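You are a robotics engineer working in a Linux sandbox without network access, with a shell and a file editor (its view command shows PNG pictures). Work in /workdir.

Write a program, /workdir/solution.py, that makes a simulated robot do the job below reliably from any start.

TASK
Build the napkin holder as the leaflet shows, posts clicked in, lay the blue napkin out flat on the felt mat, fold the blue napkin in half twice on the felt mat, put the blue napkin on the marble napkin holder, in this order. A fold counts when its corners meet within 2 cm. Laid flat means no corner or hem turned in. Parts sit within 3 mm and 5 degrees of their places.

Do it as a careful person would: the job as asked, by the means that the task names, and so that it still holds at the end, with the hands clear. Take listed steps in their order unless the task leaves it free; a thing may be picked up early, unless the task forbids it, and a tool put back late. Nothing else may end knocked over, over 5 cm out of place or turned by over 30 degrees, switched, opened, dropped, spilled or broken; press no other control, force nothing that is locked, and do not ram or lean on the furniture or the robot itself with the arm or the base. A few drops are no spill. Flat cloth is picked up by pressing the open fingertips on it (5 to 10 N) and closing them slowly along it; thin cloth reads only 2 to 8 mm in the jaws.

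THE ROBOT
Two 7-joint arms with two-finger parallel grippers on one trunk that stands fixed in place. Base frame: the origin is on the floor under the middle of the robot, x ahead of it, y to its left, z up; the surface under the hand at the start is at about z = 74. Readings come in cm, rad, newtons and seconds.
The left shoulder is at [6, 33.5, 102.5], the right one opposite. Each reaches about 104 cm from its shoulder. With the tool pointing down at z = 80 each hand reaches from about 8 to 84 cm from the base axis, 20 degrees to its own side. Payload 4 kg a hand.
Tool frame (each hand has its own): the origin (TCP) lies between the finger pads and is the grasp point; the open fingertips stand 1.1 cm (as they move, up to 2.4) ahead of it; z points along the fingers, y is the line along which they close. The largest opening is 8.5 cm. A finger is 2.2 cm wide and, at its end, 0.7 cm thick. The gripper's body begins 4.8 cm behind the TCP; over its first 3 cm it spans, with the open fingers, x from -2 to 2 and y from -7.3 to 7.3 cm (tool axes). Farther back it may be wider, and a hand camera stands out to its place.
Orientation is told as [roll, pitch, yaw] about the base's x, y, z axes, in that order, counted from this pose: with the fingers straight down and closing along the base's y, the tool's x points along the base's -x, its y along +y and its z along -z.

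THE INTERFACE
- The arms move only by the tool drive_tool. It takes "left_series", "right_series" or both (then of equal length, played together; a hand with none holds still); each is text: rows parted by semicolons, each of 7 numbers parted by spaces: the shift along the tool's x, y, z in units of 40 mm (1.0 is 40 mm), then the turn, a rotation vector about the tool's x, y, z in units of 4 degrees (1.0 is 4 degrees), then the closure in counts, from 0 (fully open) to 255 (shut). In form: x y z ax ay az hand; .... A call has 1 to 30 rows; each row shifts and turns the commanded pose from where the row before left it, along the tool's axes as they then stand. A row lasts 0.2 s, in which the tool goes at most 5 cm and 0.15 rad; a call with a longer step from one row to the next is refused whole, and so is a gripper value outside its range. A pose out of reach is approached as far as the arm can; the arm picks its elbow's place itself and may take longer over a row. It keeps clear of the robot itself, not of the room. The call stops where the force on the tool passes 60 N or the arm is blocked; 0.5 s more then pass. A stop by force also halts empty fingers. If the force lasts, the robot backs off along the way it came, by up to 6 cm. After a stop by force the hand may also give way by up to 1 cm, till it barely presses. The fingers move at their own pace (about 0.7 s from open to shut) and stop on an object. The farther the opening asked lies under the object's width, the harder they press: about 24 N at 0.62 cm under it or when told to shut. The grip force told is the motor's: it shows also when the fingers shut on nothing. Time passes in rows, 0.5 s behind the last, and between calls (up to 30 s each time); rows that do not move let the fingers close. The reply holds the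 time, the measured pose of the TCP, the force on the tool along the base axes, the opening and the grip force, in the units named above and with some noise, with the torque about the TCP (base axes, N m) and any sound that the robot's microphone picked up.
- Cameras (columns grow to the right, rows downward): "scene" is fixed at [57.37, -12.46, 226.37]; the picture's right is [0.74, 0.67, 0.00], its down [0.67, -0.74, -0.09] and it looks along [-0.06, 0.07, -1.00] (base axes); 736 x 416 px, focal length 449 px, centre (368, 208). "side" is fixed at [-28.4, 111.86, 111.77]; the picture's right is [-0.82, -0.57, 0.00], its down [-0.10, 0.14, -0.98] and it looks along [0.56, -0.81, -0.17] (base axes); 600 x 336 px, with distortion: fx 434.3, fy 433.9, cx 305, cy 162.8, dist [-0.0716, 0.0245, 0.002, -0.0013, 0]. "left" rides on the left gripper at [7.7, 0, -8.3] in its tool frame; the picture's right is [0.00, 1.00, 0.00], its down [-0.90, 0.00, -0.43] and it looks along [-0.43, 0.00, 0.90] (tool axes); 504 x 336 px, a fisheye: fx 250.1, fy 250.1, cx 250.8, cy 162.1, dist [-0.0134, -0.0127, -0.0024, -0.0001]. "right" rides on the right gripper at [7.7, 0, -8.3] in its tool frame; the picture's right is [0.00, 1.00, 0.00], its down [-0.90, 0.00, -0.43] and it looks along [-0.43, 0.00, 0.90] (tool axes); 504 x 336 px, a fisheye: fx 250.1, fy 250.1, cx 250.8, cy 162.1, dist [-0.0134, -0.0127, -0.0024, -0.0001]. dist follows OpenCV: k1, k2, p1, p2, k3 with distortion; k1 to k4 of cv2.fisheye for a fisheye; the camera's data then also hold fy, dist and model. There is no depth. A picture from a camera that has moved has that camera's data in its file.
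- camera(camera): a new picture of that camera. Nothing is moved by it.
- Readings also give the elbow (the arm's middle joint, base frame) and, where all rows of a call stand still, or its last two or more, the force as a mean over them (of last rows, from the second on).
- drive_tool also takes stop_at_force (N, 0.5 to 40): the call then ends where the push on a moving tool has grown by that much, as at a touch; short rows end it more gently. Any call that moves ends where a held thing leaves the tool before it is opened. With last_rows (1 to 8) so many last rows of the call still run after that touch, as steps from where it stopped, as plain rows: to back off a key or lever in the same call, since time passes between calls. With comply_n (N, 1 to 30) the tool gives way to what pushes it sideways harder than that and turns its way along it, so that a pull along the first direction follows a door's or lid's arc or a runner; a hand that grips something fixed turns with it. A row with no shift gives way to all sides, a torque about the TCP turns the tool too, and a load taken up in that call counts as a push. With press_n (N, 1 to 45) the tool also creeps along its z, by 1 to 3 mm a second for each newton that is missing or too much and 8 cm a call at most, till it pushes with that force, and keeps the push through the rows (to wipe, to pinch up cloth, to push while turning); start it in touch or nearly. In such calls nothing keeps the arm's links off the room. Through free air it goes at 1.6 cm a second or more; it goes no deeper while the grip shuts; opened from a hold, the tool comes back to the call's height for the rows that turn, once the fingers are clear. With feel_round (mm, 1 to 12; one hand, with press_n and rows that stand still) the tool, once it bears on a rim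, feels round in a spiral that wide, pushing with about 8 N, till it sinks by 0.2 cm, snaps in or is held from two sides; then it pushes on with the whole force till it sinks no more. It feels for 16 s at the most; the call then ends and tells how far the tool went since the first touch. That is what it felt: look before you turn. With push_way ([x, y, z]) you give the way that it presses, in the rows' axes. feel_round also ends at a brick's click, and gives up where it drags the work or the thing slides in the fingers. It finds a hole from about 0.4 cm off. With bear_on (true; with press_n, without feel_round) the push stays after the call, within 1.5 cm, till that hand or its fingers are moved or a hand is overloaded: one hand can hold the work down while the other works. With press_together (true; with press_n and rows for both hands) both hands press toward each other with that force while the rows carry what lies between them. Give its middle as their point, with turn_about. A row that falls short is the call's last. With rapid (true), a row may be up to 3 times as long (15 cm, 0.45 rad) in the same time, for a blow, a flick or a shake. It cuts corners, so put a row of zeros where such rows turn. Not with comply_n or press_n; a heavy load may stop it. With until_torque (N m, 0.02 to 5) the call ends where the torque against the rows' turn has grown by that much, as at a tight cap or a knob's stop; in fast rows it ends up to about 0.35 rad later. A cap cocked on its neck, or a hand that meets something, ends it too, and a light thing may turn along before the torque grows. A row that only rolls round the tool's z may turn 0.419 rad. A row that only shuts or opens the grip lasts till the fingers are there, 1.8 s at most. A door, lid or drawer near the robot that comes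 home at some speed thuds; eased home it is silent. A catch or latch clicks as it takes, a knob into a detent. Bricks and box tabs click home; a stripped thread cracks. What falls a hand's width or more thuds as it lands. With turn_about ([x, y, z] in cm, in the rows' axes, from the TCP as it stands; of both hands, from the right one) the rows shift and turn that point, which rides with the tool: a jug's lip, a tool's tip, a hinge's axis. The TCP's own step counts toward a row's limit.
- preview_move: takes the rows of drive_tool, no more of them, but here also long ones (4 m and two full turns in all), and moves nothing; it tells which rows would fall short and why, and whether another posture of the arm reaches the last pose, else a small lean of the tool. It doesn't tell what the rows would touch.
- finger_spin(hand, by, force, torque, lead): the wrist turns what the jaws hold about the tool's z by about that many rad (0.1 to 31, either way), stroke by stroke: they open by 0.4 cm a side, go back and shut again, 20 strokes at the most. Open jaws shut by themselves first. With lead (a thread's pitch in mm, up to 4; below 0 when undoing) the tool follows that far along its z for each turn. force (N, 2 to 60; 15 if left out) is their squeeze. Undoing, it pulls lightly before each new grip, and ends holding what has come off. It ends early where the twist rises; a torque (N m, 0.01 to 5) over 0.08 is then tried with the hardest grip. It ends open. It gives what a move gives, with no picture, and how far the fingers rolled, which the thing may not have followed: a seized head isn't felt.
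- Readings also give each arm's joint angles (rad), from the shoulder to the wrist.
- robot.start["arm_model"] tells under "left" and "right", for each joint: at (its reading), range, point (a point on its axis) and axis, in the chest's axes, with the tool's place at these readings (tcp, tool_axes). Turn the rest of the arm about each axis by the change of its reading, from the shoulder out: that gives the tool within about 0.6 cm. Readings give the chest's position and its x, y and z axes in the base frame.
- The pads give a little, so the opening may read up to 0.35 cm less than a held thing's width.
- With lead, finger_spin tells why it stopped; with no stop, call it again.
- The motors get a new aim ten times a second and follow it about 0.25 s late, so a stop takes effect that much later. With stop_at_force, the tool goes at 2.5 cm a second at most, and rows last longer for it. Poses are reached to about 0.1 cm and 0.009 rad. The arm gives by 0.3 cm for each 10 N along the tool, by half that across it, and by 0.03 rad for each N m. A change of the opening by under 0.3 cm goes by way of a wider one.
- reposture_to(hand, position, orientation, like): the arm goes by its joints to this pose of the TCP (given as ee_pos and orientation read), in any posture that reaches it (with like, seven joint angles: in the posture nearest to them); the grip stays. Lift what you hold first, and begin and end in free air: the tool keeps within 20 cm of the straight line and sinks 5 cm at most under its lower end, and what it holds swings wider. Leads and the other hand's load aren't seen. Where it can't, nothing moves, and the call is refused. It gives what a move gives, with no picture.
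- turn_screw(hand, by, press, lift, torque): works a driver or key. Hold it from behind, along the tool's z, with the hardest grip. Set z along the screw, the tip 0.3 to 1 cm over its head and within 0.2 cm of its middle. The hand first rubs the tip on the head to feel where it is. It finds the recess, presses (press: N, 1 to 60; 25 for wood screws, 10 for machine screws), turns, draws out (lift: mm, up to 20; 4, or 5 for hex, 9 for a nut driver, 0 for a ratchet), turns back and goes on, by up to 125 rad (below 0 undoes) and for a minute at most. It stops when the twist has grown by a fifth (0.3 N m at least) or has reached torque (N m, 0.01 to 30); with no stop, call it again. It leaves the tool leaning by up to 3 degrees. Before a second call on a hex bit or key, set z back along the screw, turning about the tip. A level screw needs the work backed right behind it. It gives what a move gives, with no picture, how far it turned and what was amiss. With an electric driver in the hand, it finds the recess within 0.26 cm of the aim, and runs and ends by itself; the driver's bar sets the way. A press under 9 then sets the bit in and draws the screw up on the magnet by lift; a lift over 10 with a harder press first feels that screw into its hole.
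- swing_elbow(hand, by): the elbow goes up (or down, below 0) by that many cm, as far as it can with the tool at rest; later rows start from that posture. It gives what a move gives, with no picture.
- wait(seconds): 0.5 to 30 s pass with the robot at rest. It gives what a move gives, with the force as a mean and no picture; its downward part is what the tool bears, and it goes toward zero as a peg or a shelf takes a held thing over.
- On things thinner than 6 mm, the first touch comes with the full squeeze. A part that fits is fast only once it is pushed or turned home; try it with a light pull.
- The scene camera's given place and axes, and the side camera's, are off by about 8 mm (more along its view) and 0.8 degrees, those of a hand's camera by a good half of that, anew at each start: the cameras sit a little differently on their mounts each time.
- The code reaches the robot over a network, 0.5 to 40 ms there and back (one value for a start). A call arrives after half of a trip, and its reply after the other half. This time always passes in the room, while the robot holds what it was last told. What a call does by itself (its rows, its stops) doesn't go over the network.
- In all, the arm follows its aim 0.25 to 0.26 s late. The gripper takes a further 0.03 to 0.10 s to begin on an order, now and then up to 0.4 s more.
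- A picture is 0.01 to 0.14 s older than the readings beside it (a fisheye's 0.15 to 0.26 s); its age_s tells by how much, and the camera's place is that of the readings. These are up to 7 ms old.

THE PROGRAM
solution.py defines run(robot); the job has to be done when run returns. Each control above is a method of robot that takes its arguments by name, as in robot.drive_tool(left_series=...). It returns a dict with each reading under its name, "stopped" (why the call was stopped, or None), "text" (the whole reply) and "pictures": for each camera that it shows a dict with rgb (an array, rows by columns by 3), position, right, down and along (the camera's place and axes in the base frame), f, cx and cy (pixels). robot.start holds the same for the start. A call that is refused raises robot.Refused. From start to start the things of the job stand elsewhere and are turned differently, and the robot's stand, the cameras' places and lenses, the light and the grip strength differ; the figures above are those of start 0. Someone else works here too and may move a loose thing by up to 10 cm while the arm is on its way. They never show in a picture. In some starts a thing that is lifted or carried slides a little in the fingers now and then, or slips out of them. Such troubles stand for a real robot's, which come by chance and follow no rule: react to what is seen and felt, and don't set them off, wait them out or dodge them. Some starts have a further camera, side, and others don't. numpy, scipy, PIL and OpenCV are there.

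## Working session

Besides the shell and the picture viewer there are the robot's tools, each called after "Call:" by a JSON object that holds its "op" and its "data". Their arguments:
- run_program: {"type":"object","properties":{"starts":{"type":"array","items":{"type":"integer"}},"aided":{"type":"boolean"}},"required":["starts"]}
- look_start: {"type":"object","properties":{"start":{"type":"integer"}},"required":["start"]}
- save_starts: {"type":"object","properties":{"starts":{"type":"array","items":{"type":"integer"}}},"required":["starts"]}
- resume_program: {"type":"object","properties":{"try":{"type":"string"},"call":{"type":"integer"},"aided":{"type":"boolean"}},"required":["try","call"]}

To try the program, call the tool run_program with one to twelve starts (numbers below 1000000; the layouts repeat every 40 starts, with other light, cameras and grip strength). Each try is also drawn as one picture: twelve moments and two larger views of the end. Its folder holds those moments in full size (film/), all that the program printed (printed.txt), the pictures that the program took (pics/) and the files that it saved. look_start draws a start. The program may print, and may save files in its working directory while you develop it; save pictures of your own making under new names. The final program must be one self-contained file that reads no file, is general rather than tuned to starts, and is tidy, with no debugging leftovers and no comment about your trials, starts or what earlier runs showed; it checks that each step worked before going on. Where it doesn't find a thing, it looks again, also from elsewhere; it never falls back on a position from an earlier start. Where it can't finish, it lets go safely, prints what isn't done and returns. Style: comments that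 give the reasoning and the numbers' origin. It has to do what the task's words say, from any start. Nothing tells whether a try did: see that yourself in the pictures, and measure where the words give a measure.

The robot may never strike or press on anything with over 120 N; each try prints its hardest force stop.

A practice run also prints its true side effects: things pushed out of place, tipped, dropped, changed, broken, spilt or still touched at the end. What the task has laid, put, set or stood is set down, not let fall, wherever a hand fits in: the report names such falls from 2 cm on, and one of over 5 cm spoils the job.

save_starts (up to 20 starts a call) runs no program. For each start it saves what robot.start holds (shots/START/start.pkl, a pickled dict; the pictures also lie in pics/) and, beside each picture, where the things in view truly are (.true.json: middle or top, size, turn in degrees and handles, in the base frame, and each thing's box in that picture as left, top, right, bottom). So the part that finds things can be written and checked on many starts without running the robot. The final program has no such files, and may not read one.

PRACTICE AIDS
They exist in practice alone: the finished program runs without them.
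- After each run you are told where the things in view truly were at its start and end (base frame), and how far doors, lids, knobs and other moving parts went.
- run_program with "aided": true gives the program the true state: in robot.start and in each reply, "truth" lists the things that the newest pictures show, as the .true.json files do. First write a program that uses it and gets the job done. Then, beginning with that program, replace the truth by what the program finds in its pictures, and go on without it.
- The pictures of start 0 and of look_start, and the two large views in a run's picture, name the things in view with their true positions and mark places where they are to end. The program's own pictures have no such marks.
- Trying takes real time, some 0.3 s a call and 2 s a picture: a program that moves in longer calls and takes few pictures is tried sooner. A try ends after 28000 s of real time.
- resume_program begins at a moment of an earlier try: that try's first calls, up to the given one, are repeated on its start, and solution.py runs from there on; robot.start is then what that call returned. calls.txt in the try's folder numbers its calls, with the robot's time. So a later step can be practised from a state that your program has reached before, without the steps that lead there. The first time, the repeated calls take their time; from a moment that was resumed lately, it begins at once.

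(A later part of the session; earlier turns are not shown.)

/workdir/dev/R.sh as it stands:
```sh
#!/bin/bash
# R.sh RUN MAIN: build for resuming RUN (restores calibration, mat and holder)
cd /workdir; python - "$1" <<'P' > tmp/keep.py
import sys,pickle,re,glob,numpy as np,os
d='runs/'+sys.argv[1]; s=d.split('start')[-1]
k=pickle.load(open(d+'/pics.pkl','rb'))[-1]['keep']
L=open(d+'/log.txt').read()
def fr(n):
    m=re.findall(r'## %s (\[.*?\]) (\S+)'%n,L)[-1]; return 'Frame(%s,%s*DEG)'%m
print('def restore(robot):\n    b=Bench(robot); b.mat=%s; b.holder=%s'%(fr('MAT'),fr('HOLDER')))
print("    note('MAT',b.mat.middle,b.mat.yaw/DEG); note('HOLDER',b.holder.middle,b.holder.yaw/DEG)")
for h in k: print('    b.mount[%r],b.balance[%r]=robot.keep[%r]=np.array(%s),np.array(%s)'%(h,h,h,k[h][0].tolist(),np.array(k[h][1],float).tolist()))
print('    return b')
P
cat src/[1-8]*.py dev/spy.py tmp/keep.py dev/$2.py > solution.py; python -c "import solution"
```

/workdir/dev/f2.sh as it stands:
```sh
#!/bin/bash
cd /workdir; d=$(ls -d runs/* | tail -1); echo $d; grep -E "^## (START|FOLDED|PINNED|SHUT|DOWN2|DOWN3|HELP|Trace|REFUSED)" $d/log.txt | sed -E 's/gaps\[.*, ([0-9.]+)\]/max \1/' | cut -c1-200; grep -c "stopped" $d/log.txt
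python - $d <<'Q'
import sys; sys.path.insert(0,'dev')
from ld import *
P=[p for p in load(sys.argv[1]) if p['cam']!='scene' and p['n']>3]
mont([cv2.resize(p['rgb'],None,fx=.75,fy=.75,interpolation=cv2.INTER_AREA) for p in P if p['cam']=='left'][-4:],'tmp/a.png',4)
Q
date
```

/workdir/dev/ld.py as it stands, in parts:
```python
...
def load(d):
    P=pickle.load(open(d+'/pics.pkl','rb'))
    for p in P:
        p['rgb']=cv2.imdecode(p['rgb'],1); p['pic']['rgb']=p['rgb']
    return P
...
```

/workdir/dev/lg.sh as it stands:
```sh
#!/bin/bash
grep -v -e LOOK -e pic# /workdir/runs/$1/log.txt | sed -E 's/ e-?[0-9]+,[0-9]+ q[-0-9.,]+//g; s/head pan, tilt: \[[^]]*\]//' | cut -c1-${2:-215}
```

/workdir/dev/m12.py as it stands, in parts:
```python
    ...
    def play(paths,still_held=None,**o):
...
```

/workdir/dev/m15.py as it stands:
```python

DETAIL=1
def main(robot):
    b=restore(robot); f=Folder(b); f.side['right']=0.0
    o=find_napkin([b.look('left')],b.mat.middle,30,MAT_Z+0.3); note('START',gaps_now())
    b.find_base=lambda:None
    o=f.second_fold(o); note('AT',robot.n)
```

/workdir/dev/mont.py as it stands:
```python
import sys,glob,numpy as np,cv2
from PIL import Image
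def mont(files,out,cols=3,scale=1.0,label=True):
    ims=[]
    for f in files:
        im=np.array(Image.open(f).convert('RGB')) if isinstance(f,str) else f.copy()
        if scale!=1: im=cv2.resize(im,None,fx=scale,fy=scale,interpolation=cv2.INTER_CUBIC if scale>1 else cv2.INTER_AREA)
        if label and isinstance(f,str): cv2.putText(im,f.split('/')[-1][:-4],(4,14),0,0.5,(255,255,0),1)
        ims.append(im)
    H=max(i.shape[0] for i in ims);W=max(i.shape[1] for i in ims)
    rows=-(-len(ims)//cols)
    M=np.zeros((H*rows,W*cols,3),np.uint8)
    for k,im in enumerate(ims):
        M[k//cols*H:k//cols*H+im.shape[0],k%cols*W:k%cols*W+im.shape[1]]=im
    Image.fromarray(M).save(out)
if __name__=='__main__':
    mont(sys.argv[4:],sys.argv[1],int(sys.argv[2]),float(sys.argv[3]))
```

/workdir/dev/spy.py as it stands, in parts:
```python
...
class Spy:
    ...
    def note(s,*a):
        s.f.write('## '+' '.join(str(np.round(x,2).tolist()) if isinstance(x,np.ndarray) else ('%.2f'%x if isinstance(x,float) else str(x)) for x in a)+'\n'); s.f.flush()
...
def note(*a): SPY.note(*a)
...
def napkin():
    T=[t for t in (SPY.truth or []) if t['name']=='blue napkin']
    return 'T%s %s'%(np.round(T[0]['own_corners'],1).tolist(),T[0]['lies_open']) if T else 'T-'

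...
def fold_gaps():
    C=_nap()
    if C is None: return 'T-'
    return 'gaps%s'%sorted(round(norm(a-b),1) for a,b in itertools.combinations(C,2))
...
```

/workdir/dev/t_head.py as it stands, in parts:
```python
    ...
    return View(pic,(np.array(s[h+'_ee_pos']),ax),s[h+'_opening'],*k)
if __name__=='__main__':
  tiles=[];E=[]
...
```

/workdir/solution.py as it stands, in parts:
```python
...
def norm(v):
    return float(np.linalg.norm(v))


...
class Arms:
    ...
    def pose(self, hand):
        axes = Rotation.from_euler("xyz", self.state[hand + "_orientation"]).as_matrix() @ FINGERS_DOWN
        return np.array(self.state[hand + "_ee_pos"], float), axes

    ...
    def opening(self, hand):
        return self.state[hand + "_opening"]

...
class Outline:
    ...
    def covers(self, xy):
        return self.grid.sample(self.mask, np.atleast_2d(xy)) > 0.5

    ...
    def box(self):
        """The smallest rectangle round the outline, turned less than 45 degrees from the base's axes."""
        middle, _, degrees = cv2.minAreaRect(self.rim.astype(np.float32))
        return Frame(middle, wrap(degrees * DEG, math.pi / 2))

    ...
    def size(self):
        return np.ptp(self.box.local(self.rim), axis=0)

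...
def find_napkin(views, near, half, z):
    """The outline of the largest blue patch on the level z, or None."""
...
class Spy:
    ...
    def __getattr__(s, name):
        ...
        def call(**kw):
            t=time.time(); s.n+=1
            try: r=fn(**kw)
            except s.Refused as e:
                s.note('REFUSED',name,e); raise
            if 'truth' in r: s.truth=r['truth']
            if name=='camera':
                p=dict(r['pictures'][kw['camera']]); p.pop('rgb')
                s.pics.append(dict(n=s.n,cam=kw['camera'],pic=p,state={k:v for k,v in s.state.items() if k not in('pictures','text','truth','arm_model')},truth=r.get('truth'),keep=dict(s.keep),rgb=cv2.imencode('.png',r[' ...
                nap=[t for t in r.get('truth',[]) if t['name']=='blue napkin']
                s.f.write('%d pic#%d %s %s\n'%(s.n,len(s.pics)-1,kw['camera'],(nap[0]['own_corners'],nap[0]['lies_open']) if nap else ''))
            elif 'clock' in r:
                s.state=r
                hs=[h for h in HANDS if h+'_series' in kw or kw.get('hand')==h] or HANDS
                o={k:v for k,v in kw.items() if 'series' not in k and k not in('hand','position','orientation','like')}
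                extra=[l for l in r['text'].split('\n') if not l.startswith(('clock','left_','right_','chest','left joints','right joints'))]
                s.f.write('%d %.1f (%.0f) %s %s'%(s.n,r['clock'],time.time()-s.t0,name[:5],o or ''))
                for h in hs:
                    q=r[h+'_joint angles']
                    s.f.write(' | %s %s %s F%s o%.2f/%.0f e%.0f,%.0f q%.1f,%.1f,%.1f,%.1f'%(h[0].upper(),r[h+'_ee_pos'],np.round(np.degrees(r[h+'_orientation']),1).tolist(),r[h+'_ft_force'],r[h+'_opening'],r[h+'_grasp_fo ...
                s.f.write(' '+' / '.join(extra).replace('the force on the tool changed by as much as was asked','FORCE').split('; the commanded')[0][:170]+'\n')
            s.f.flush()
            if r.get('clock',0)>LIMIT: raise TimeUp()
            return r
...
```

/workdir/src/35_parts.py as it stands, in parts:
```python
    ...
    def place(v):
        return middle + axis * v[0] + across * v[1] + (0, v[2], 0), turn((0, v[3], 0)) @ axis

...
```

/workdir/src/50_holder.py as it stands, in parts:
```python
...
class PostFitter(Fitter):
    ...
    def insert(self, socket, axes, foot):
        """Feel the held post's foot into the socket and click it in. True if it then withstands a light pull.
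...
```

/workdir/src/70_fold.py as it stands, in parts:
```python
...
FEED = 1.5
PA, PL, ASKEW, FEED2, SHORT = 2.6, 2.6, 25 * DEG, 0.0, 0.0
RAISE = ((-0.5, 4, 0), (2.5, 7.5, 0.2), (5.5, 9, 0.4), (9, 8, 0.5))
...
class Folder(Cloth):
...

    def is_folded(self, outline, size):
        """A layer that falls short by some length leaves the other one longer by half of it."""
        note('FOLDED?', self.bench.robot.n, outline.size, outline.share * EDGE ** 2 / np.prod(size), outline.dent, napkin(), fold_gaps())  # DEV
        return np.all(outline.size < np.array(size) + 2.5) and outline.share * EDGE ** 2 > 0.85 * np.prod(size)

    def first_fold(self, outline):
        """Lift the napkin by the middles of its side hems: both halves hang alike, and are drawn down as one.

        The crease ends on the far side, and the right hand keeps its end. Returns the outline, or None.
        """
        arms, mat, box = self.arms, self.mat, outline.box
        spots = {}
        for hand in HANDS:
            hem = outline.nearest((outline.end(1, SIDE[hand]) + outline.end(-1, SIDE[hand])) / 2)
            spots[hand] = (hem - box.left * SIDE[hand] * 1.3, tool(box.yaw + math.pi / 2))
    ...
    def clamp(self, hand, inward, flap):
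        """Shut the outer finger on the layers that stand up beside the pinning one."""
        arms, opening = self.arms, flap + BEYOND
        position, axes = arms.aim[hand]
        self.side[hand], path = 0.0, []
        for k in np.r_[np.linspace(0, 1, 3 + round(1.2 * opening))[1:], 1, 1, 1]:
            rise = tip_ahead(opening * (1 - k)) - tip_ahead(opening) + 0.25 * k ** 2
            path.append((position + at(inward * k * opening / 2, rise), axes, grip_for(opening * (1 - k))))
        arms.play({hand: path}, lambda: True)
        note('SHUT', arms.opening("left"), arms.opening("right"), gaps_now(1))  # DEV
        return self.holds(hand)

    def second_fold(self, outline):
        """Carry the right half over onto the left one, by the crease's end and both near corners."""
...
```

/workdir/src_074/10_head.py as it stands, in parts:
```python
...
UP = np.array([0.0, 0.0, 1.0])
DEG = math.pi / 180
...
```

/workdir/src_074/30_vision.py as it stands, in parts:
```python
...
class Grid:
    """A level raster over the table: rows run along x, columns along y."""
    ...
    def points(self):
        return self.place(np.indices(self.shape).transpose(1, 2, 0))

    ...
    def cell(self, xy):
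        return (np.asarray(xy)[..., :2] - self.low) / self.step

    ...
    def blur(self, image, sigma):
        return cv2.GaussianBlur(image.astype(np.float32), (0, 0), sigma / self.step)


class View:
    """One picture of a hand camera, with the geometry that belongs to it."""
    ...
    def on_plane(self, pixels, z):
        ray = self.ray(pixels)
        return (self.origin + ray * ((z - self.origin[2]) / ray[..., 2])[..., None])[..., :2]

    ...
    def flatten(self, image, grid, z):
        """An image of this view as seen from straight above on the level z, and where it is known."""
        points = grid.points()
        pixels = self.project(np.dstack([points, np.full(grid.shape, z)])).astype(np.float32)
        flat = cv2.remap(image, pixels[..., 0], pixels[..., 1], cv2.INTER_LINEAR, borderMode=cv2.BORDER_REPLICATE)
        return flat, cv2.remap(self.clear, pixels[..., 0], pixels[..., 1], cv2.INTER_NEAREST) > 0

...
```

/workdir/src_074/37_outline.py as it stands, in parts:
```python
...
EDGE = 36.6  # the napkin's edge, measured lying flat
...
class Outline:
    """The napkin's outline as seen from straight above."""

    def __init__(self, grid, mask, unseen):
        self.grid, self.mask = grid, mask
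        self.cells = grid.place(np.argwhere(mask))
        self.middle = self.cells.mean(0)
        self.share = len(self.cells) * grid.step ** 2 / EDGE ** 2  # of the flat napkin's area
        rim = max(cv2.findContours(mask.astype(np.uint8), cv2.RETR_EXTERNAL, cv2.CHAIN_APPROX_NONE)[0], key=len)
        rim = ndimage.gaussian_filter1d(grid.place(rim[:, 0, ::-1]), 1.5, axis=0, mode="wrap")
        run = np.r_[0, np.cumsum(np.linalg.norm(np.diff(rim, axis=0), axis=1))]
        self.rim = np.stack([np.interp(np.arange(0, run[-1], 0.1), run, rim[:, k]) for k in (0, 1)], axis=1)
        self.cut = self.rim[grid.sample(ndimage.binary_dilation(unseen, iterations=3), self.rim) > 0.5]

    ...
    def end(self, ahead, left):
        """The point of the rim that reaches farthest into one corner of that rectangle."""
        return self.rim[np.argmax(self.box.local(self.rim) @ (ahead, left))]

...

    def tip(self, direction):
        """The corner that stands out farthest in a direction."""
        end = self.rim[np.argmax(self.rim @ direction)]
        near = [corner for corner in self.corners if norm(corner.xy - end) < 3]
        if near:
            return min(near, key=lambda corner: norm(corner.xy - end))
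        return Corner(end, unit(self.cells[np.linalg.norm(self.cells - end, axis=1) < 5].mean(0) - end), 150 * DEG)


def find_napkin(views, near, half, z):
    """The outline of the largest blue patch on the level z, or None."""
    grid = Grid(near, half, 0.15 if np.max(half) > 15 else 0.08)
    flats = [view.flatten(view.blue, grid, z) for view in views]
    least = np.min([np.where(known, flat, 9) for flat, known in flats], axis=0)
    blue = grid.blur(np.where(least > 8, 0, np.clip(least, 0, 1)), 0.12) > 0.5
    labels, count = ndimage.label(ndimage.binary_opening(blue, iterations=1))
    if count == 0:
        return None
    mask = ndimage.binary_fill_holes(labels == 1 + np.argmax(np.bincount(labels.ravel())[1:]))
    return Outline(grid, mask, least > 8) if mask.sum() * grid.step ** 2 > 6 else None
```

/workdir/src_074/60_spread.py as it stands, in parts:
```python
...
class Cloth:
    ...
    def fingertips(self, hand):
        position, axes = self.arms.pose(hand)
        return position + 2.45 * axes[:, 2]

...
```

View /workdir/tmp/a.png

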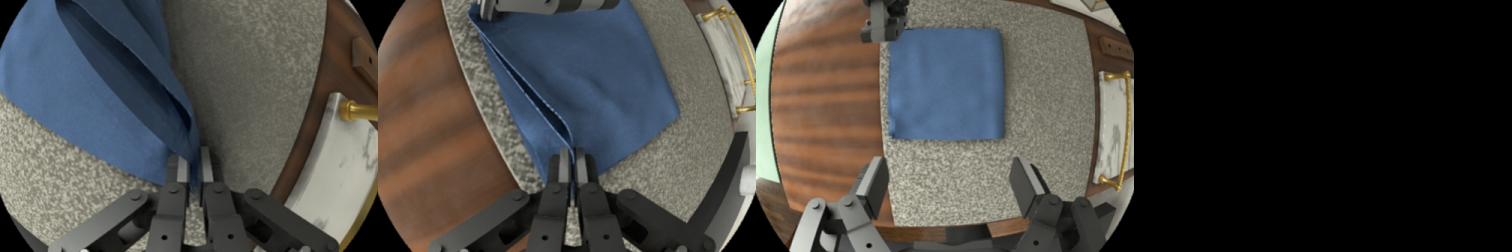

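```bash
cd /workdir; grep -E "^[0-9]+ [0-9]" runs/080_start11/log.txt | sed -n 3,16p | sed -E 's/ e-?[0-9]+,[0-9]+ q[-0-9.,]+//g' | cut -c1-210; python - <<'P'
import sys; sys.path.insert(0,'dev')
from ld import *
P=[p for p in load('runs/080_start11') if p['cam']!='scene' and p['n']>3]
ims=[]
for p in P:
    im=p['rgb']
    ims.append(cv2.resize(im[100:300,120:400] if p is not P[-1] else im[20:220,120:400],None,fx=2,fy=2,interpolation=cv2.INTER_CUBIC))
mont([ims[0],ims[2],ims[-1]],'tmp/a.png',3)
P
```

```text
5 531.4 (13) drive  | L [45.71, -5.63, 83.61] [-0.1, 20.0, -157.1] F[-0.1, 0.1, 0.2] o4.66/0 
6 533.5 (18) drive  | L [46.27, -19.3, 82.84] [2.4, 19.8, -156.4] F[-0.8, -0.3, -0.1] o4.66/0 
7 534.8 (22) drive  | L [46.23, -19.07, 77.92] [2.6, 20.2, -156.4] F[0.1, 0.6, -0.3] o4.66/0 
8 536.1 (25) drive {'stop_at_force': 2} | L [46.28, -19.03, 77.11] [2.5, 20.2, -156.4] F[-0.5, -0.4, 1.2] o4.66/0 stopped in row 3 (left hand): FORCE
9 537.4 (29) drive {'press_n': 5.5, 'bear_on': True} | L [46.32, -19.07, 77.08] [2.5, 20.1, -156.4] F[-1.6, 0.7, 5.9] o4.69/1 
11 541.6 (43) drive  | R [53.51, -7.87, 85.3] [0.1, -5.2, 178.4] F[-1.2, -2.0, -1.5] o0.18/36 
12 544.3 (52) drive  | L [45.53, -16.88, 77.31] [2.6, 20.5, -156.2] F[1.9, 2.1, 2.5] o0.60/6 
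16 550.0 (80) drive  | L [46.48, 15.56, 78.01] [25.5, 28.5, 164.0] F[1.2, -0.2, 0.1] o0.22/36 | R [59.76, 14.7, 78.66] [-4.0, -3.6, 87.7] F[-0.7, -0.5, 0.8] o0.18/36 
20 552.6 (92) drive  | L [46.38, 18.62, 78.9] [25.5, 28.4, 163.6] F[0.4, -0.8, -0.9] o2.07/0 
21 553.9 (95) drive  | L [46.49, 18.64, 85.92] [25.8, 28.6, 164.0] F[-0.5, -1.0, -0.7] o2.07/0 
22 555.4 (99) drive  | R [62.18, 14.4, 78.64] [-4.0, -3.6, 87.7] F[-0.1, 0.6, -0.9] o2.08/0 
23 556.9 (101) drive  | R [60.87, 13.24, 85.56] [-4.0, -3.6, 87.7] F[-0.4, -0.1, 1.3] o2.08/0 
24 557.6 (101) drive  | L [46.49, 18.51, 87.72] [25.8, 28.7, 164.0] F[1.1, 0.8, 0.7] o2.07/0 
25 568.4 (107) repos  | L [46.45, 18.49, 87.71] [25.6, 28.6, 163.7] F[0.9, 0.7, 0.6] o2.07/0 
```

View /workdir/tmp/a.png

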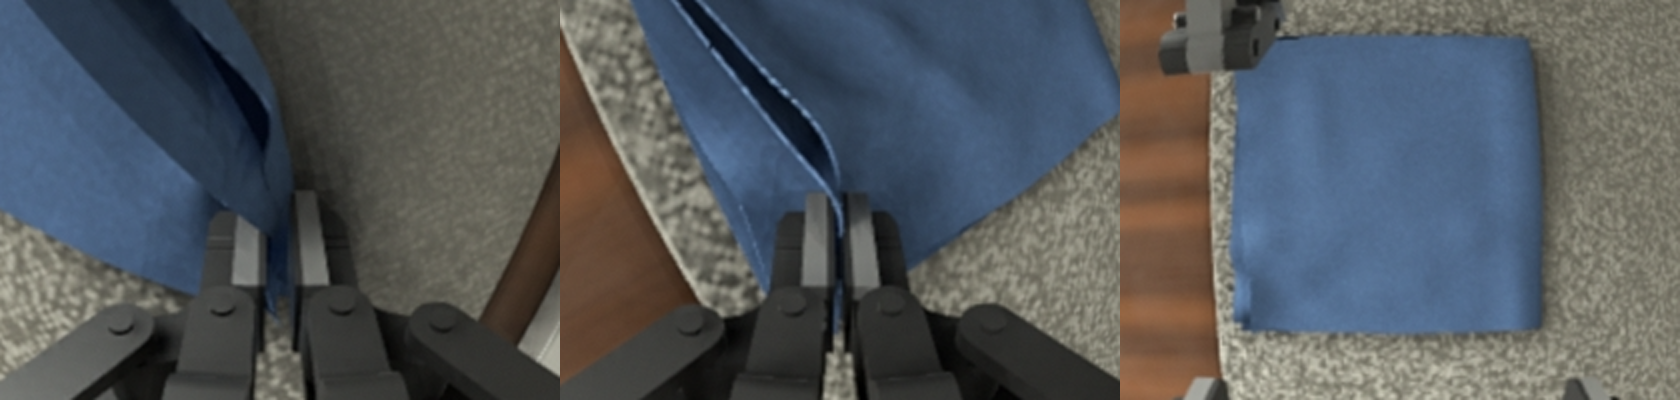

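```bash
cd /workdir; python - <<'P'
s=open('src/70_fold.py').read()
s=s.replace('''        arms.play({hand: path}, lambda: True)
        note('SHUT',''','''        arms.play({hand: path}, lambda: True)
        for _ in range(3):  # fingertips that rub on the felt take longer
            if arms.state[hand + "_grasp_force"] < 18:
                arms.play({hand: [(arms.aim[hand][0] + UP * 0.1, axes, 255)] * 3}, lambda: True)
        note('SHUT',''')
s=s.replace("2.6, 2.6, 25 * DEG, 0.0, 0.0","2.4, 2.8, 25 * DEG, 1.0, -0.3")
open('src/70_fold.py','w').write(s)
P
sed -i 's/b.find_base=lambda:None/b.find_base=lambda:b.park("right")/' dev/m15.py; dev/R.sh 074_start11 m15
```

```text
(no output)
```

Call:
{"op": "resume_program", "data": {"try": "074_start11", "call": 330, "aided": true}}

```text
start 11: the program ran to its end; ended at 576 s after 31 calls; force stops 0; side effects: none; picture: runs/081_start11/film.png
truly, at the start (base frame, cm): brass rail middle [52.9, -19.6, 75.0], turned 170.0 degrees; brass rail middle [43.1, -8.2, 75.0], turned -3.0 degrees; brass post middle [63.6, -31.8, 78.3], turned 94.0 degrees; brass post middle [63.9, -37.3, 78.3], turned 94.0 degrees; brass post middle [64.3, -42.8, 78.3], turned 94.0 degrees; brass post middle [64.6, -48.3, 78.3], turned 94.0 degrees; blue napkin middle [45.9, 32.5, 76.0], its own corners [[37.5, 36.5, 74.1], [42.4, 22.9, 74.2], [52.5, 40.4, 74.9], [44.2, 45.0, 74.1]], 20% lying open; felt mat top [47.8, -3.0, 74.5], turned -90.0 degrees; marble napkin holder top [43.5, -40.0, 75.5], turned -90.0 degrees; napkin holder middle [43.5, -40.0, 75.4], turned -90.0 degrees; post block middle [64.1, -40.0, 74.8], turned 4.0 degrees; napkin holder leaflet middle [80.3, -36.1, 87.3], turned -90.0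 degrees
truly, at the end (base frame, cm): brass rail middle [43.5, -51.7, 82.3], turned 180.0 degrees; brass rail middle [43.5, -28.3, 82.3], turned 0.0 degrees; brass post middle [31.8, -51.7, 79.5], turned 29.0 degrees; brass post middle [31.8, -28.3, 79.5], turned 19.0 degrees; brass post middle [55.2, -28.3, 79.5], turned 94.0 degrees; brass post middle [55.2, -51.7, 79.5], turned 94.0 degrees; blue napkin middle [52.6, 7.9, 74.8], its own corners [[44.1, 16.6, 74.6], [44.1, 16.7, 74.7], [44.1, 16.7, 74.8], [43.6, 16.3, 75.1]], 27% lying open; felt mat top [47.8, -3.0, 74.5], turned -90.0 degrees; marble napkin holder top [43.5, -40.0, 75.5], turned -90.0 degrees; napkin holder middle [43.5, -40.0, 75.4], turned -90.0 degrees; post block middle [64.0, -40.3, 74.8], turned 4.0 degrees
```

```bash
cd /workdir; dev/f2.sh; grep -E "^[0-9]+ [0-9]" $(ls -d runs/* | tail -1)/log.txt | sed -n 7,14p | sed -E 's/ e-?[0-9]+,[0-9]+ q[-0-9.,]+//g' | cut -c1-150
```

```text
runs/081_start11
## START T[[44.4, 17.1, 74.8], [44.3, 17.0, 74.9], [43.1, -19.4, 74.6], [43.1, -19.8, 74.6]] 0.49 max 36.9
## PINNED T[[44.4, 17.1, 74.7], [44.3, 17.0, 74.9], [42.9, -18.3, 74.6], [43.4, -19.8, 74.6]] 0.5 max 36.9
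## SHUT 0.20 0.18 T[[44.2, 16.9, 74.7], [44.2, 16.8, 74.9], [43.2, -18.1, 75.1], [43.7, -17.7, 75.9]] 0.41 max 35.0
## DOWN2 17 T[[44.1, 16.6, 74.7], [44.2, 16.6, 74.9], [44.3, 16.0, 75.5], [44.3, 15.6, 76.4]] 0.26 max 2.0
## FOLDED? 31 [18.7, 19.02] 1.03 0.74 T[[44.1, 16.6, 74.6], [44.1, 16.7, 74.7], [44.1, 16.7, 74.8], [43.6, 16.3, 75.1]] 0.27 max 0.8
1
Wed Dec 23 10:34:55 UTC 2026
9 536.5 (24) drive {'press_n': 2} | L [46.22, -19.1, 77.11] [2.5, 19.8, -156.4] F[0.5, -0.6, 2.2] o4.94/0 
10 537.8 (28) drive {'press_n': 5.5, 'bear_on': True} | L [46.23, -19.08, 77.07] [2.3, 19.7, -156.4] F[-1.8, -0.2, 5.5] o4.95/1 
12 542.0 (44) drive  | R [53.66, -7.71, 85.24] [0.1, -5.4, 178.3] F[-1.3, -2.5, -1.9] o0.18/36 
13 544.8 (53) drive  | L [45.36, -16.81, 77.37] [2.3, 20.3, -156.3] F[2.1, 2.5, 2.2] o0.20/28 
17 550.4 (82) drive  | L [46.23, 15.5, 78.11] [25.7, 28.9, 163.9] F[-0.1, 0.4, 0.2] o0.20/28 | R [59.4, 15.15, 78.83] [-3.5, -3.4, 88.5] F[-0.4, 0.2, 
21 552.3 (92) drive  | L [46.09, 18.53, 78.98] [25.7, 29.0, 163.9] F[0.9, 0.2, -0.6] o2.10/0 
22 553.4 (96) drive  | L [46.22, 18.53, 86.03] [25.6, 29.0, 163.9] F[0.9, -0.1, -0.4] o2.10/0 
23 555.0 (99) drive  | R [61.93, 14.89, 78.78] [-3.5, -3.4, 88.5] F[-0.6, -0.2, -0.6] o2.07/0 
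```

View /workdir/tmp/a.png

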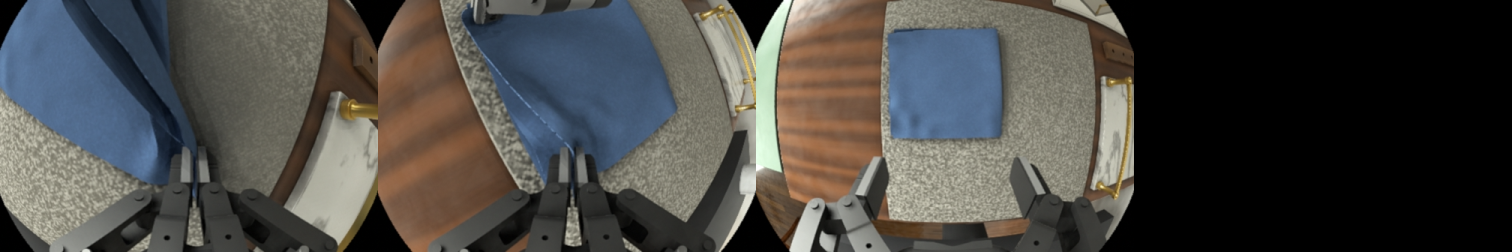

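```bash
cd /workdir; sed -n 1,110p src/30_vision.py; grep -l "FOLDED" runs/*/log.txt | tr '\n' ' ' | sed 's/runs\///g; s/\/log.txt//g'
```

```text
# ---------------------------------------------------------------------------------------------
# Cameras
# ---------------------------------------------------------------------------------------------

CAMERA_IN_TOOL = np.array([7.7, 0.0, -8.3])


def tip_ahead(opening):
    """How far the fingertips stand ahead of the TCP (felt by touching the table)."""
    return float(np.interp(opening, [0.0, 3.0, 4.5, 6.5, 8.5], [2.45, 2.45, 2.25, 1.8, 1.1]))


class Grid:
    """A level raster over the table: rows run along x, columns along y."""

    def __init__(self, middle, half, step):
        half = np.broadcast_to(half, 2)
        self.low, self.step = np.asarray(middle[:2], float) - half, step
        self.shape = tuple(int(2 * h / step) + 1 for h in half)

    def points(self):
        return self.place(np.indices(self.shape).transpose(1, 2, 0))

    def place(self, cell):
        return self.low + np.asarray(cell) * self.step

    def cell(self, xy):
        return (np.asarray(xy)[..., :2] - self.low) / self.step

    def sample(self, image, xy):
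        cell = self.cell(xy)
        return ndimage.map_coordinates(image.astype(np.float32), [cell[..., 0], cell[..., 1]], order=1)

    def blur(self, image, sigma):
        return cv2.GaussianBlur(image.astype(np.float32), (0, 0), sigma / self.step)


class View:
    """One picture of a hand camera, with the geometry that belongs to it."""

    def __init__(self, picture, pose, opening, mount=np.zeros(6), balance=np.ones(3)):
        self.picture, self.pose, self.opening = picture, pose, opening
        self.rgb = picture["rgb"].astype(np.float32) * np.float32(balance)
        self.focal = np.array([picture["f"], picture.get("fy", picture["f"])])
        self.centre = np.array([picture["cx"], picture["cy"]])
        self.dist = np.array(picture["dist"], float)
        self.remount(mount)
        self.clear = self._clear_pixels()

    def rebalanced(self, balance):
        return View(self.picture, self.pose, self.opening, self.mount, balance)

    def remount(self, mount):
        """Apply the camera's error on its mount: a shift and a turn in the camera's own axes."""
        self.mount = mount
        axes = np.array([self.picture[k] for k in ("right", "down", "along")], float).T
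        self.origin = np.array(self.picture["position"], float) + axes @ mount[:3]
        self.axes = axes @ turn(mount[3:])

    def _spread(self, angle):
        k, square = self.dist, angle * angle
        return 1 + square * (k[0] + square * (k[1] + square * (k[2] + square * k[3])))

    def project(self, points):
        local = (np.asarray(points, float) - self.origin) @ self.axes
        side = np.maximum(np.hypot(local[..., 0], local[..., 1]), 1e-9)
        angle = np.minimum(np.arctan2(side, local[..., 2]), 1.5)
        return local[..., :2] * (angle * self._spread(angle) / side)[..., None] * self.focal + self.centre

    def ray(self, pixels):
        flat = (np.asarray(pixels, float) - self.centre) / self.focal
        radius = np.maximum(np.linalg.norm(flat, axis=-1), 1e-9)
        angle = radius
        for _ in range(6):
            angle = radius / self._spread(angle)
        return np.concatenate([flat * (np.sin(angle) / radius)[..., None], np.cos(angle)[..., None]], -1) @ self.axes.T

    def on_plane(self, pixels, z):
        ray = self.ray(pixels)
        return (self.origin + ray * ((z - self.origin[2]) / ray[..., 2])[..., None])[..., :2]

    def _clear_pixels(self):
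        """The pixels inside the lens's circle that the hand's own fingers leave free."""
        clear = np.zeros(self.rgb.shape[:2], np.uint8)
        cv2.circle(clear, tuple(int(c) for c in self.centre), int(0.99 * self.focal[0]), 1, -1)
        gap, tip = self.opening / 2, tip_ahead(self.opening)
        pad = [(1.3, gap - 0.15, tip + 0.2), (1.3, gap + 1.0, tip + 0.2), (1.3, gap + 1.9, tip - 1.8),
               (1.3, gap - 0.15, tip - 4.0), (1.3, gap + 2.1, tip - 4.0)]
        links = [(1.9, gap - 0.3, tip - 3.4), (1.9, gap + 3.0, tip - 3.2), (2.0, 7.4, tip - 5.0),
                 (2.0, 7.4, -8.5), (2.0, 0.6, -8.5)]
        for part in (pad, links):
            for side in (-1, 1):
                corners = np.array([(x * front, y * side, z) for x, y, z in part for front in (-1, 1)])
                pixels = self.project(self.pose[0] + corners @ self.pose[1].T)
                cv2.fillConvexPoly(clear, cv2.convexHull(np.round(pixels).astype(np.int32)), 0)
        clear[-16:] = 0  # the gripper's body
        return clear

    def flatten(self, image, grid, z):
        """An image of this view as seen from straight above on the level z, and where it is known."""
        points = grid.points()
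        pixels = self.project(np.dstack([points, np.full(grid.shape, z)])).astype(np.float32)
        flat = cv2.remap(image, pixels[..., 0], pixels[..., 1], cv2.INTER_LINEAR, borderMode=cv2.BORDER_REPLICATE)
        return flat, cv2.remap(self.clear, pixels[..., 0], pixels[..., 1], cv2.INTER_NEAREST) > 0

    @cached_property
    def brass(self):
        """Yellowness: 1 on brass, lit or not, 0 on grey things and on the red-brown wood."""
        red, green, blue = self.rgb.transpose(2, 0, 1)
065_start3 067_start3 068_start3 073_start3 074_start11 074_start12 074_start2 074_start5 080_start11 081_start11 
```

```bash
cd /workdir; sed -n 110,125p src/30_vision.py; cat > dev/inner.py <<'P'
import sys,re; sys.path.insert(0,'dev'); sys.path.insert(0,'.')
from ld import *
import solution as S, numpy as np
from scipy import ndimage
def views(d,tag='FOLDED?'):
    L=open(d+'/log.txt').read().split('\n'); P={p['n']:p for p in load(d)}; out=[]
    for i,l in enumerate(L):
        if l.startswith('## '+tag):
            n=[int(x.split()[0]) for x in L[:i] if 'pic#' in x and 'scene' not in x][-1]; p=P[n]; h=p['cam']; st=p['state']
            axes=S.Rotation.from_euler('xyz',st[h+'_orientation']).as_matrix()@S.FINGERS_DOWN
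            v=S.View(p['pic'],(np.array(st[h+'_ee_pos']),axes),st[h+'_opening'],*p['keep'][h])
            T=[t for t in (p['truth'] or []) if t['name']=='blue napkin']
            out.append((v,h,np.array(T[0]['own_corners']) if T else None,l))
    return out
if __name__=='__main__':
    ims=[]
    for d in sys.argv[1:]:
        for v,h,C,l in views('runs/'+d):
            z=S.MARBLE_Z+0.3 if h=='right' else S.MAT_Z+0.2
            c=v.on_plane(np.array([250.,120]),z); o=S.find_napkin([v],c,35,z)
            if o.size[1]>30: continue
            g=S.Grid(o.box.middle,11.5,0.08); flat,known=v.flatten(v.rgb,g,z)
            lum=np.log(g.blur(flat.sum(2),0.1)+3); gy,gx=np.gradient(g.blur(lum,0.08),g.step); grad=np.hypot(gx,gy)
            inside=ndimage.distance_transform_edt(o.covers(g.points().reshape(-1,2)).reshape(g.shape))*g.step
            gap=max(np.linalg.norm(a-b) for a in C for b in C)
            print(d,h,'gap %.1f'%gap,o.size.round(1),'dent %.2f'%o.dent,[round(float(grad[inside>m].max()),2) for m in (0.7,1.2,1.8,2.5)],[round(float((grad[inside>1.5]>t).sum()*g.step**2),1) for t in (0.2,0.35,0.5)])
            a=np.clip(flat*(150/np.median(flat[inside>1][:,2])),0,255).astype(np.uint8)
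            for c in C: cv2.circle(a,tuple(int(x) for x in g.cell(c)[::-1]),2,(255,0,0),-1)
            a=np.ascontiguousarray(a[::-1,::-1]); cv2.putText(a,d+' %.1f'%gap,(3,12),0,0.45,(255,255,0),1); ims.append(a)
    mont(ims,'tmp/a.png',5)
P
python dev/inner.py 074_start2 074_start5 074_start11 074_start12 081_start11 067_start3 073_start3 065_start3 068_start3
```

```text
        red, green, blue = self.rgb.transpose(2, 0, 1)
        return np.clip((1.5 * green - blue - 0.5 * red) / (0.1 * (red + green + blue) + 8) - 0.15, 0, 1)

    @cached_property
    def blue(self):
        """Blueness: over 0.5 on the napkin, in its shadows too."""
        red, green, blue = cv2.GaussianBlur(self.rgb, (0, 0), 0.5).transpose(2, 0, 1)
        return np.clip((blue - 0.7 * red - 0.3 * green - 2) / (0.16 * (red + green + blue) + 10), -1, 2)


def peak(score):
    """The highest place of a score map, between its cells, and its value."""
    cell = np.array(np.unravel_index(np.argmax(score), score.shape))
    place = cell.astype(float)
    for axis in (0, 1):
        if 0 < cell[axis] < score.shape[axis] - 1:
074_start2 left gap 2.1 [18.9 18.5] dent 0.61 [1.51, 0.67, 0.51, 0.37] [10.5, 0.6, 0.0]
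074_start2 right gap 1.7 [18.7 18.9] dent 1.04 [1.69, 0.28, 0.28, 0.28] [1.0, 0.0, 0.0]
074_start5 left gap 1.4 [19.  18.6] dent 0.95 [0.58, 0.36, 0.28, 0.24] [2.5, 0.0, 0.0]
074_start5 right gap 1.4 [18.8 18.7] dent 0.80 [0.96, 0.26, 0.26, 0.26] [0.6, 0.0, 0.0]
074_start11 left gap 18.6 [19.7 18.9] dent 1.90 [3.62, 3.62, 3.62, 3.24] [87.9, 52.6, 35.9]
074_start11 right gap 19.0 [20.  18.5] dent 1.75 [2.77, 2.77, 2.77, 2.77] [75.4, 42.0, 29.2]
074_start12 left gap 1.7 [18.7 18.5] dent 0.37 [0.64, 0.51, 0.51, 0.45] [13.4, 1.2, 0.0]
074_start12 right gap 1.1 [18.7 18.5] dent 0.47 [0.31, 0.31, 0.31, 0.31] [2.4, 0.0, 0.0]
081_start11 left gap 0.8 [18.7 19. ] dent 0.69 [0.73, 0.35, 0.35, 0.35] [3.7, 0.0, 0.0]
067_start3 left gap 1.8 [18.7 19.2] dent 0.65 [0.43, 0.34, 0.24, 0.22] [1.4, 0.0, 0.0]
067_start3 right gap 3.1 [19.  18.8] dent 0.98 [2.27, 2.2, 1.38, 0.4] [6.4, 1.1, 0.6]
073_start3 right gap 1.7 [19.1 18.4] dent 0.49 [0.43, 0.36, 0.36, 0.36] [7.3, 0.0, 0.0]
065_start3 left gap 2.0 [19.1 19.2] dent 0.44 [0.25, 0.25, 0.25, 0.25] [1.0, 0.0, 0.0]
068_start3 right gap 4.0 [18.5 18.7] dent 1.32 [0.76, 0.5, 0.5, 0.5] [12.6, 1.3, 0.0]
```

View /workdir/tmp/a.png

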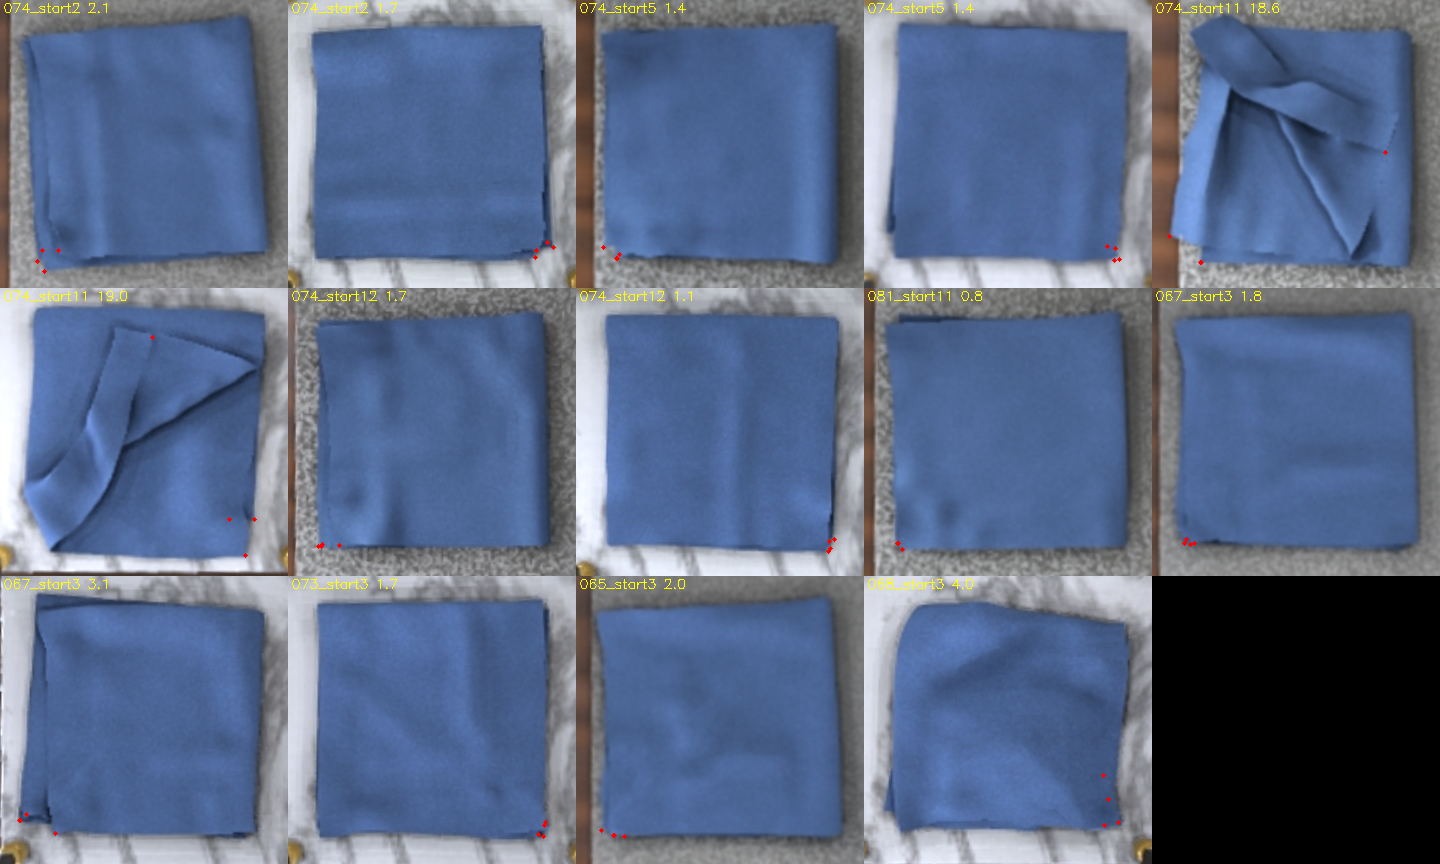

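```bash
cd /workdir; python - <<'P'
s=open('src/37_outline.py').read()
s=s.replace('''    def __init__(self, grid, mask, unseen):
        self.grid, self.mask = grid, mask
''','''    def __init__(self, grid, mask, unseen, view, z):
        self.grid, self.mask, self.view, self.z = grid, mask, view, z
''')
s=s.replace('''    def tip(self, direction):''','''    @cached_property
    def inner_edges(self):
        """Points over 1.8 cm inside the rim where a hem or a fold shows.

        Brightness changes by 1.4 e-folds a cm or more across those, by 0.5 at most on mere waves.
        """
        grid = Grid(self.box.middle, self.size / 2 + 2, 0.08)
        flat, known = self.view.flatten(self.view.rgb.sum(2), grid, self.z)
        slope = np.hypot(*np.gradient(np.log(grid.blur(flat, 0.13) + 3), grid.step))
        depth = ndimage.distance_transform_edt(self.covers(grid.points()) & known) * grid.step
        return grid.place(np.argwhere((slope > 0.85) & (depth > 1.8)))

    def tip(self, direction):''')
s=s.replace("Outline(grid, mask, least > 8) if","Outline(grid, mask, least > 8, views[0], z) if")
open('src/37_outline.py','w').write(s)
s=open('src/70_fold.py').read()
a=s.index('    def is_folded'); b=s.index('    def first_fold')
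s=s[:a]+'''    def is_folded(self, outline, size):
        """Whether the napkin is a clean rectangle of this size.

        A layer that falls short by some length leaves the other one longer by half of it. One that
        is turned back shows its edges inside. A hand that still holds on dents and rumples its own end.
        """
        edges = outline.inner_edges
        for hand in self.side:
            edges = edges[np.linalg.norm(edges - self.fingertips(hand)[:2], axis=1) > 9]
        note('FOLDED?', self.bench.robot.n, outline.size, outline.share * EDGE ** 2 / np.prod(size), outline.dent, len(edges), napkin(), fold_gaps())  # DEV
        return (np.all(outline.size < np.array(size) + 1.5) and outline.share * EDGE ** 2 > 0.92 * np.prod(size)
                and len(edges) < 10 and (self.side or outline.dent < 1.25))

'''+s[b:]
open('src/70_fold.py','w').write(s)
P
dev/B.sh m2; python - <<'P'
import sys; sys.path.insert(0,'dev')
from inner import *
for d in '074_start2 074_start5 074_start11 074_start12 067_start3'.split():
    for v,h,C,l in views('runs/'+d):
        z=S.MARBLE_Z+0.3 if h=='right' else S.MAT_Z+0.2
        c=v.on_plane(np.array([250.,120]),z); o=S.find_napkin([v],c,35,z); e=o.inner_edges
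        print(d,o.size.round(1),len(e),e.mean(0).round(1) if len(e) else '',end=' | ')
    print()
P
grep -E "^## (OUTLINE|FLAT\?|SMOOTH|LAY|HEMS|POSE|CORNER|PINCHED)" runs/074_start7/log.txt | tail -42 | cut -c1-190
```

```text
074_start2 [18.6 36.9] 0  | 074_start2 [18.9 18.5] 0  | 074_start2 [18.7 18.9] 0  | 
074_start5 [18.4 36.8] 0  | 074_start5 [19.  18.6] 0  | 074_start5 [18.8 18.7] 0  | 
074_start11 [18.5 37. ] 0  | 074_start11 [19.7 18.9] 2599 [54.1 10.7] | 074_start11 [20.  18.5] 2226 [ 41.9 -40.4] | 
074_start12 [18.5 37.7] 0  | 074_start12 [18.7 18.5] 0  | 074_start12 [18.7 18.5] 0  | 
067_start3 [18.6 36.9] 0  | 067_start3 [18.7 19.2] 0  | 067_start3 [19.  18.8] 16 [ 36.1 -25.9] | 
## POSE 0.00 -45 -1
## PINCHED {'l': 0.25, 'r': 0.22}
## LAY 0 33.75 [0.3, -0.9, -0.2] [0.2, 2.0, -0.2] 0.25 0.22
## OUTLINE 0.93 [-0.05, -0.24] [36.45, 36.45] 0.01 3.29 [99, 88, 87, 115] T[[76.6, 3.9, 74.7], [41.4, 3.7, 75.8], [39.8, -31.7, 74.6], [76.3, -31.2, 75.1]] 0.95
## FLAT? 0.93 34.62 49.39 3.29 True False
## HEMS [(np.float64(1.9), 180, [[-17.0, 17.0], [-18.0, -18.0]]), (np.float64(4.4), 0, [[18.0, -18.0], [-18.0, -18.0]]), (np.float64(2.1), 0, [[18.0, 17.0], [18.0, -18.0]]), (np.float64(6.9)
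## CORNER left ([40.6, 3.5], -40, 115) off[0.8, 35.2]
## POSE 0.00 -45 -1
## CORNER right ([40.0, -31.4], 46, 96) off[0.4, 35.1]
## POSE 0.00 45 1
## PINCHED {'l': 0.22, 'r': 0.18}
## LAY 180 31.62 [-0.4, -2.0, -0.6] [-0.2, 1.3, -0.1] 0.22 0.18
## OUTLINE 0.89 [-2.86, 1.82] [36.1, 36.57] 4.70 1.14 [96, 93, 94, 114] T[[71.6, 8.6, 74.6], [40.5, 2.4, 75.3], [38.4, -30.3, 74.6], [74.7, -28.0, 75.2]] 0.91
## FLAT? 0.89 29.20 46.34 1.14 False False
## HEMS [(np.float64(2.9), 180, [[-16.0, 18.0], [-19.0, -17.0]]), (np.float64(3.1), 0, [[17.0, -14.0], [-19.0, -17.0]]), (np.float64(0.5), 0, [[13.0, 21.0], [17.0, -14.0]]), (np.float64(9.0)
## CORNER left ([71.5, 8.5], -130, 92) off[0.2, 31.6]
## POSE 0.00 45 1
## CORNER right ([74.6, -27.8], 142, 93) off[0.2, 36.3]
## POSE 0.00 -45 -1
## PINCHED {'l': 0.17, 'r': 0.2}
## LAY 0 33.67 [-0.4, -1.5, 0.0] [0.1, 1.0, -0.3] 0.17 0.20
## OUTLINE 0.97 [0.13, -0.1] [36.47, 36.58] -0.29 0.97 [99, 89, 91, 107] T[[76.5, 4.5, 74.7], [41.0, 4.1, 76.1], [39.8, -31.5, 74.6], [76.2, -31.7, 75.3]] 0.99
## FLAT? 0.97 35.05 50.08 0.97 True False
## SMOOTH -1 [-1.08, 0.87, 0.0] [-0.51, -0.31, 0.0]
## OUTLINE 0.97 [-0.26, 0.02] [36.35, 36.75] -0.13 0.89 [100, 88, 94, 112] T[[76.1, 4.7, 74.7], [40.5, 4.1, 76.2], [39.4, -31.6, 74.6], [75.9, -31.6, 75.2]] 1.0
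## FLAT? 0.97 34.93 50.17 0.89 True False
## SMOOTH 1 [0.89, 0.43, 0.0] [0.53, -0.37, 0.0]
## OUTLINE 0.98 [0.0, -0.09] [36.52, 36.62] -0.29 0.92 [100, 91, 94, 113] T[[76.5, 4.9, 74.7], [41.0, 4.1, 76.3], [39.6, -31.5, 74.6], [76.2, -31.7, 75.2]] 1.0
## FLAT? 0.98 35.13 50.17 0.92 True False
## HEMS [(np.float64(1.7), 180, [[-17.0, 18.0], [-18.0, -18.0]]), (np.float64(7.3), 0, [[18.0, -18.0], [-18.0, -18.0]]), (np.float64(1.6), 0, [[18.0, 18.0], [18.0, -18.0]]), (np.float64(6.5)
## CORNER left ([76.4, 4.8], -138, 91) off[0.2, 35.4]
## POSE 0.00 45 1
## CORNER right ([76.2, -31.6], 137, 91) off[0.1, 36.5]
## POSE 0.00 -45 -1
## PINCHED {'l': 0.13, 'r': 0.21}
## CORNER left ([77.9, 4.0], -142, 89) off[0.2, 35.2]
## POSE 1.05 65 1
## PINCHED {'l': 0.13}
## CORNER left ([76.1, 4.6], -136, 94) off[3.0, 31.8]
## POSE 0.00 45 1
## PINCHED {'l': 0.17}
## LAY 0 32.27 [-0.7, -1.7, -0.1] [-0.4, 1.6, -0.2] 0.17 0.21
```

```bash
cd /workdir; cat dev/ov.py | head -30; python dev/ov.py 074 7 4
```

```text
import sys; sys.path.insert(0,'/workdir/dev')
from ld import *
run=sys.argv[1]; ims=[]; N=int(sys.argv[3]) if len(sys.argv)>3 else 9
for s in sys.argv[2].split(','):
    P=[p for p in tagged('runs/%s_start%s'%(run,s)) if p['tag'] in('overview','put_on_holder')]
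    for p in P:
        im=cv2.resize(p['rgb'][:265,40:440],None,fx=.54,fy=.54,interpolation=cv2.INTER_AREA); cv2.putText(im,'%s:%d'%(s,p['n']),(4,14),0,0.45,(255,255,0),1); ims.append(im)
    while len(ims)%N: ims.append(ims[-1]*0)
mont(ims,'tmp/a.png',N)
```

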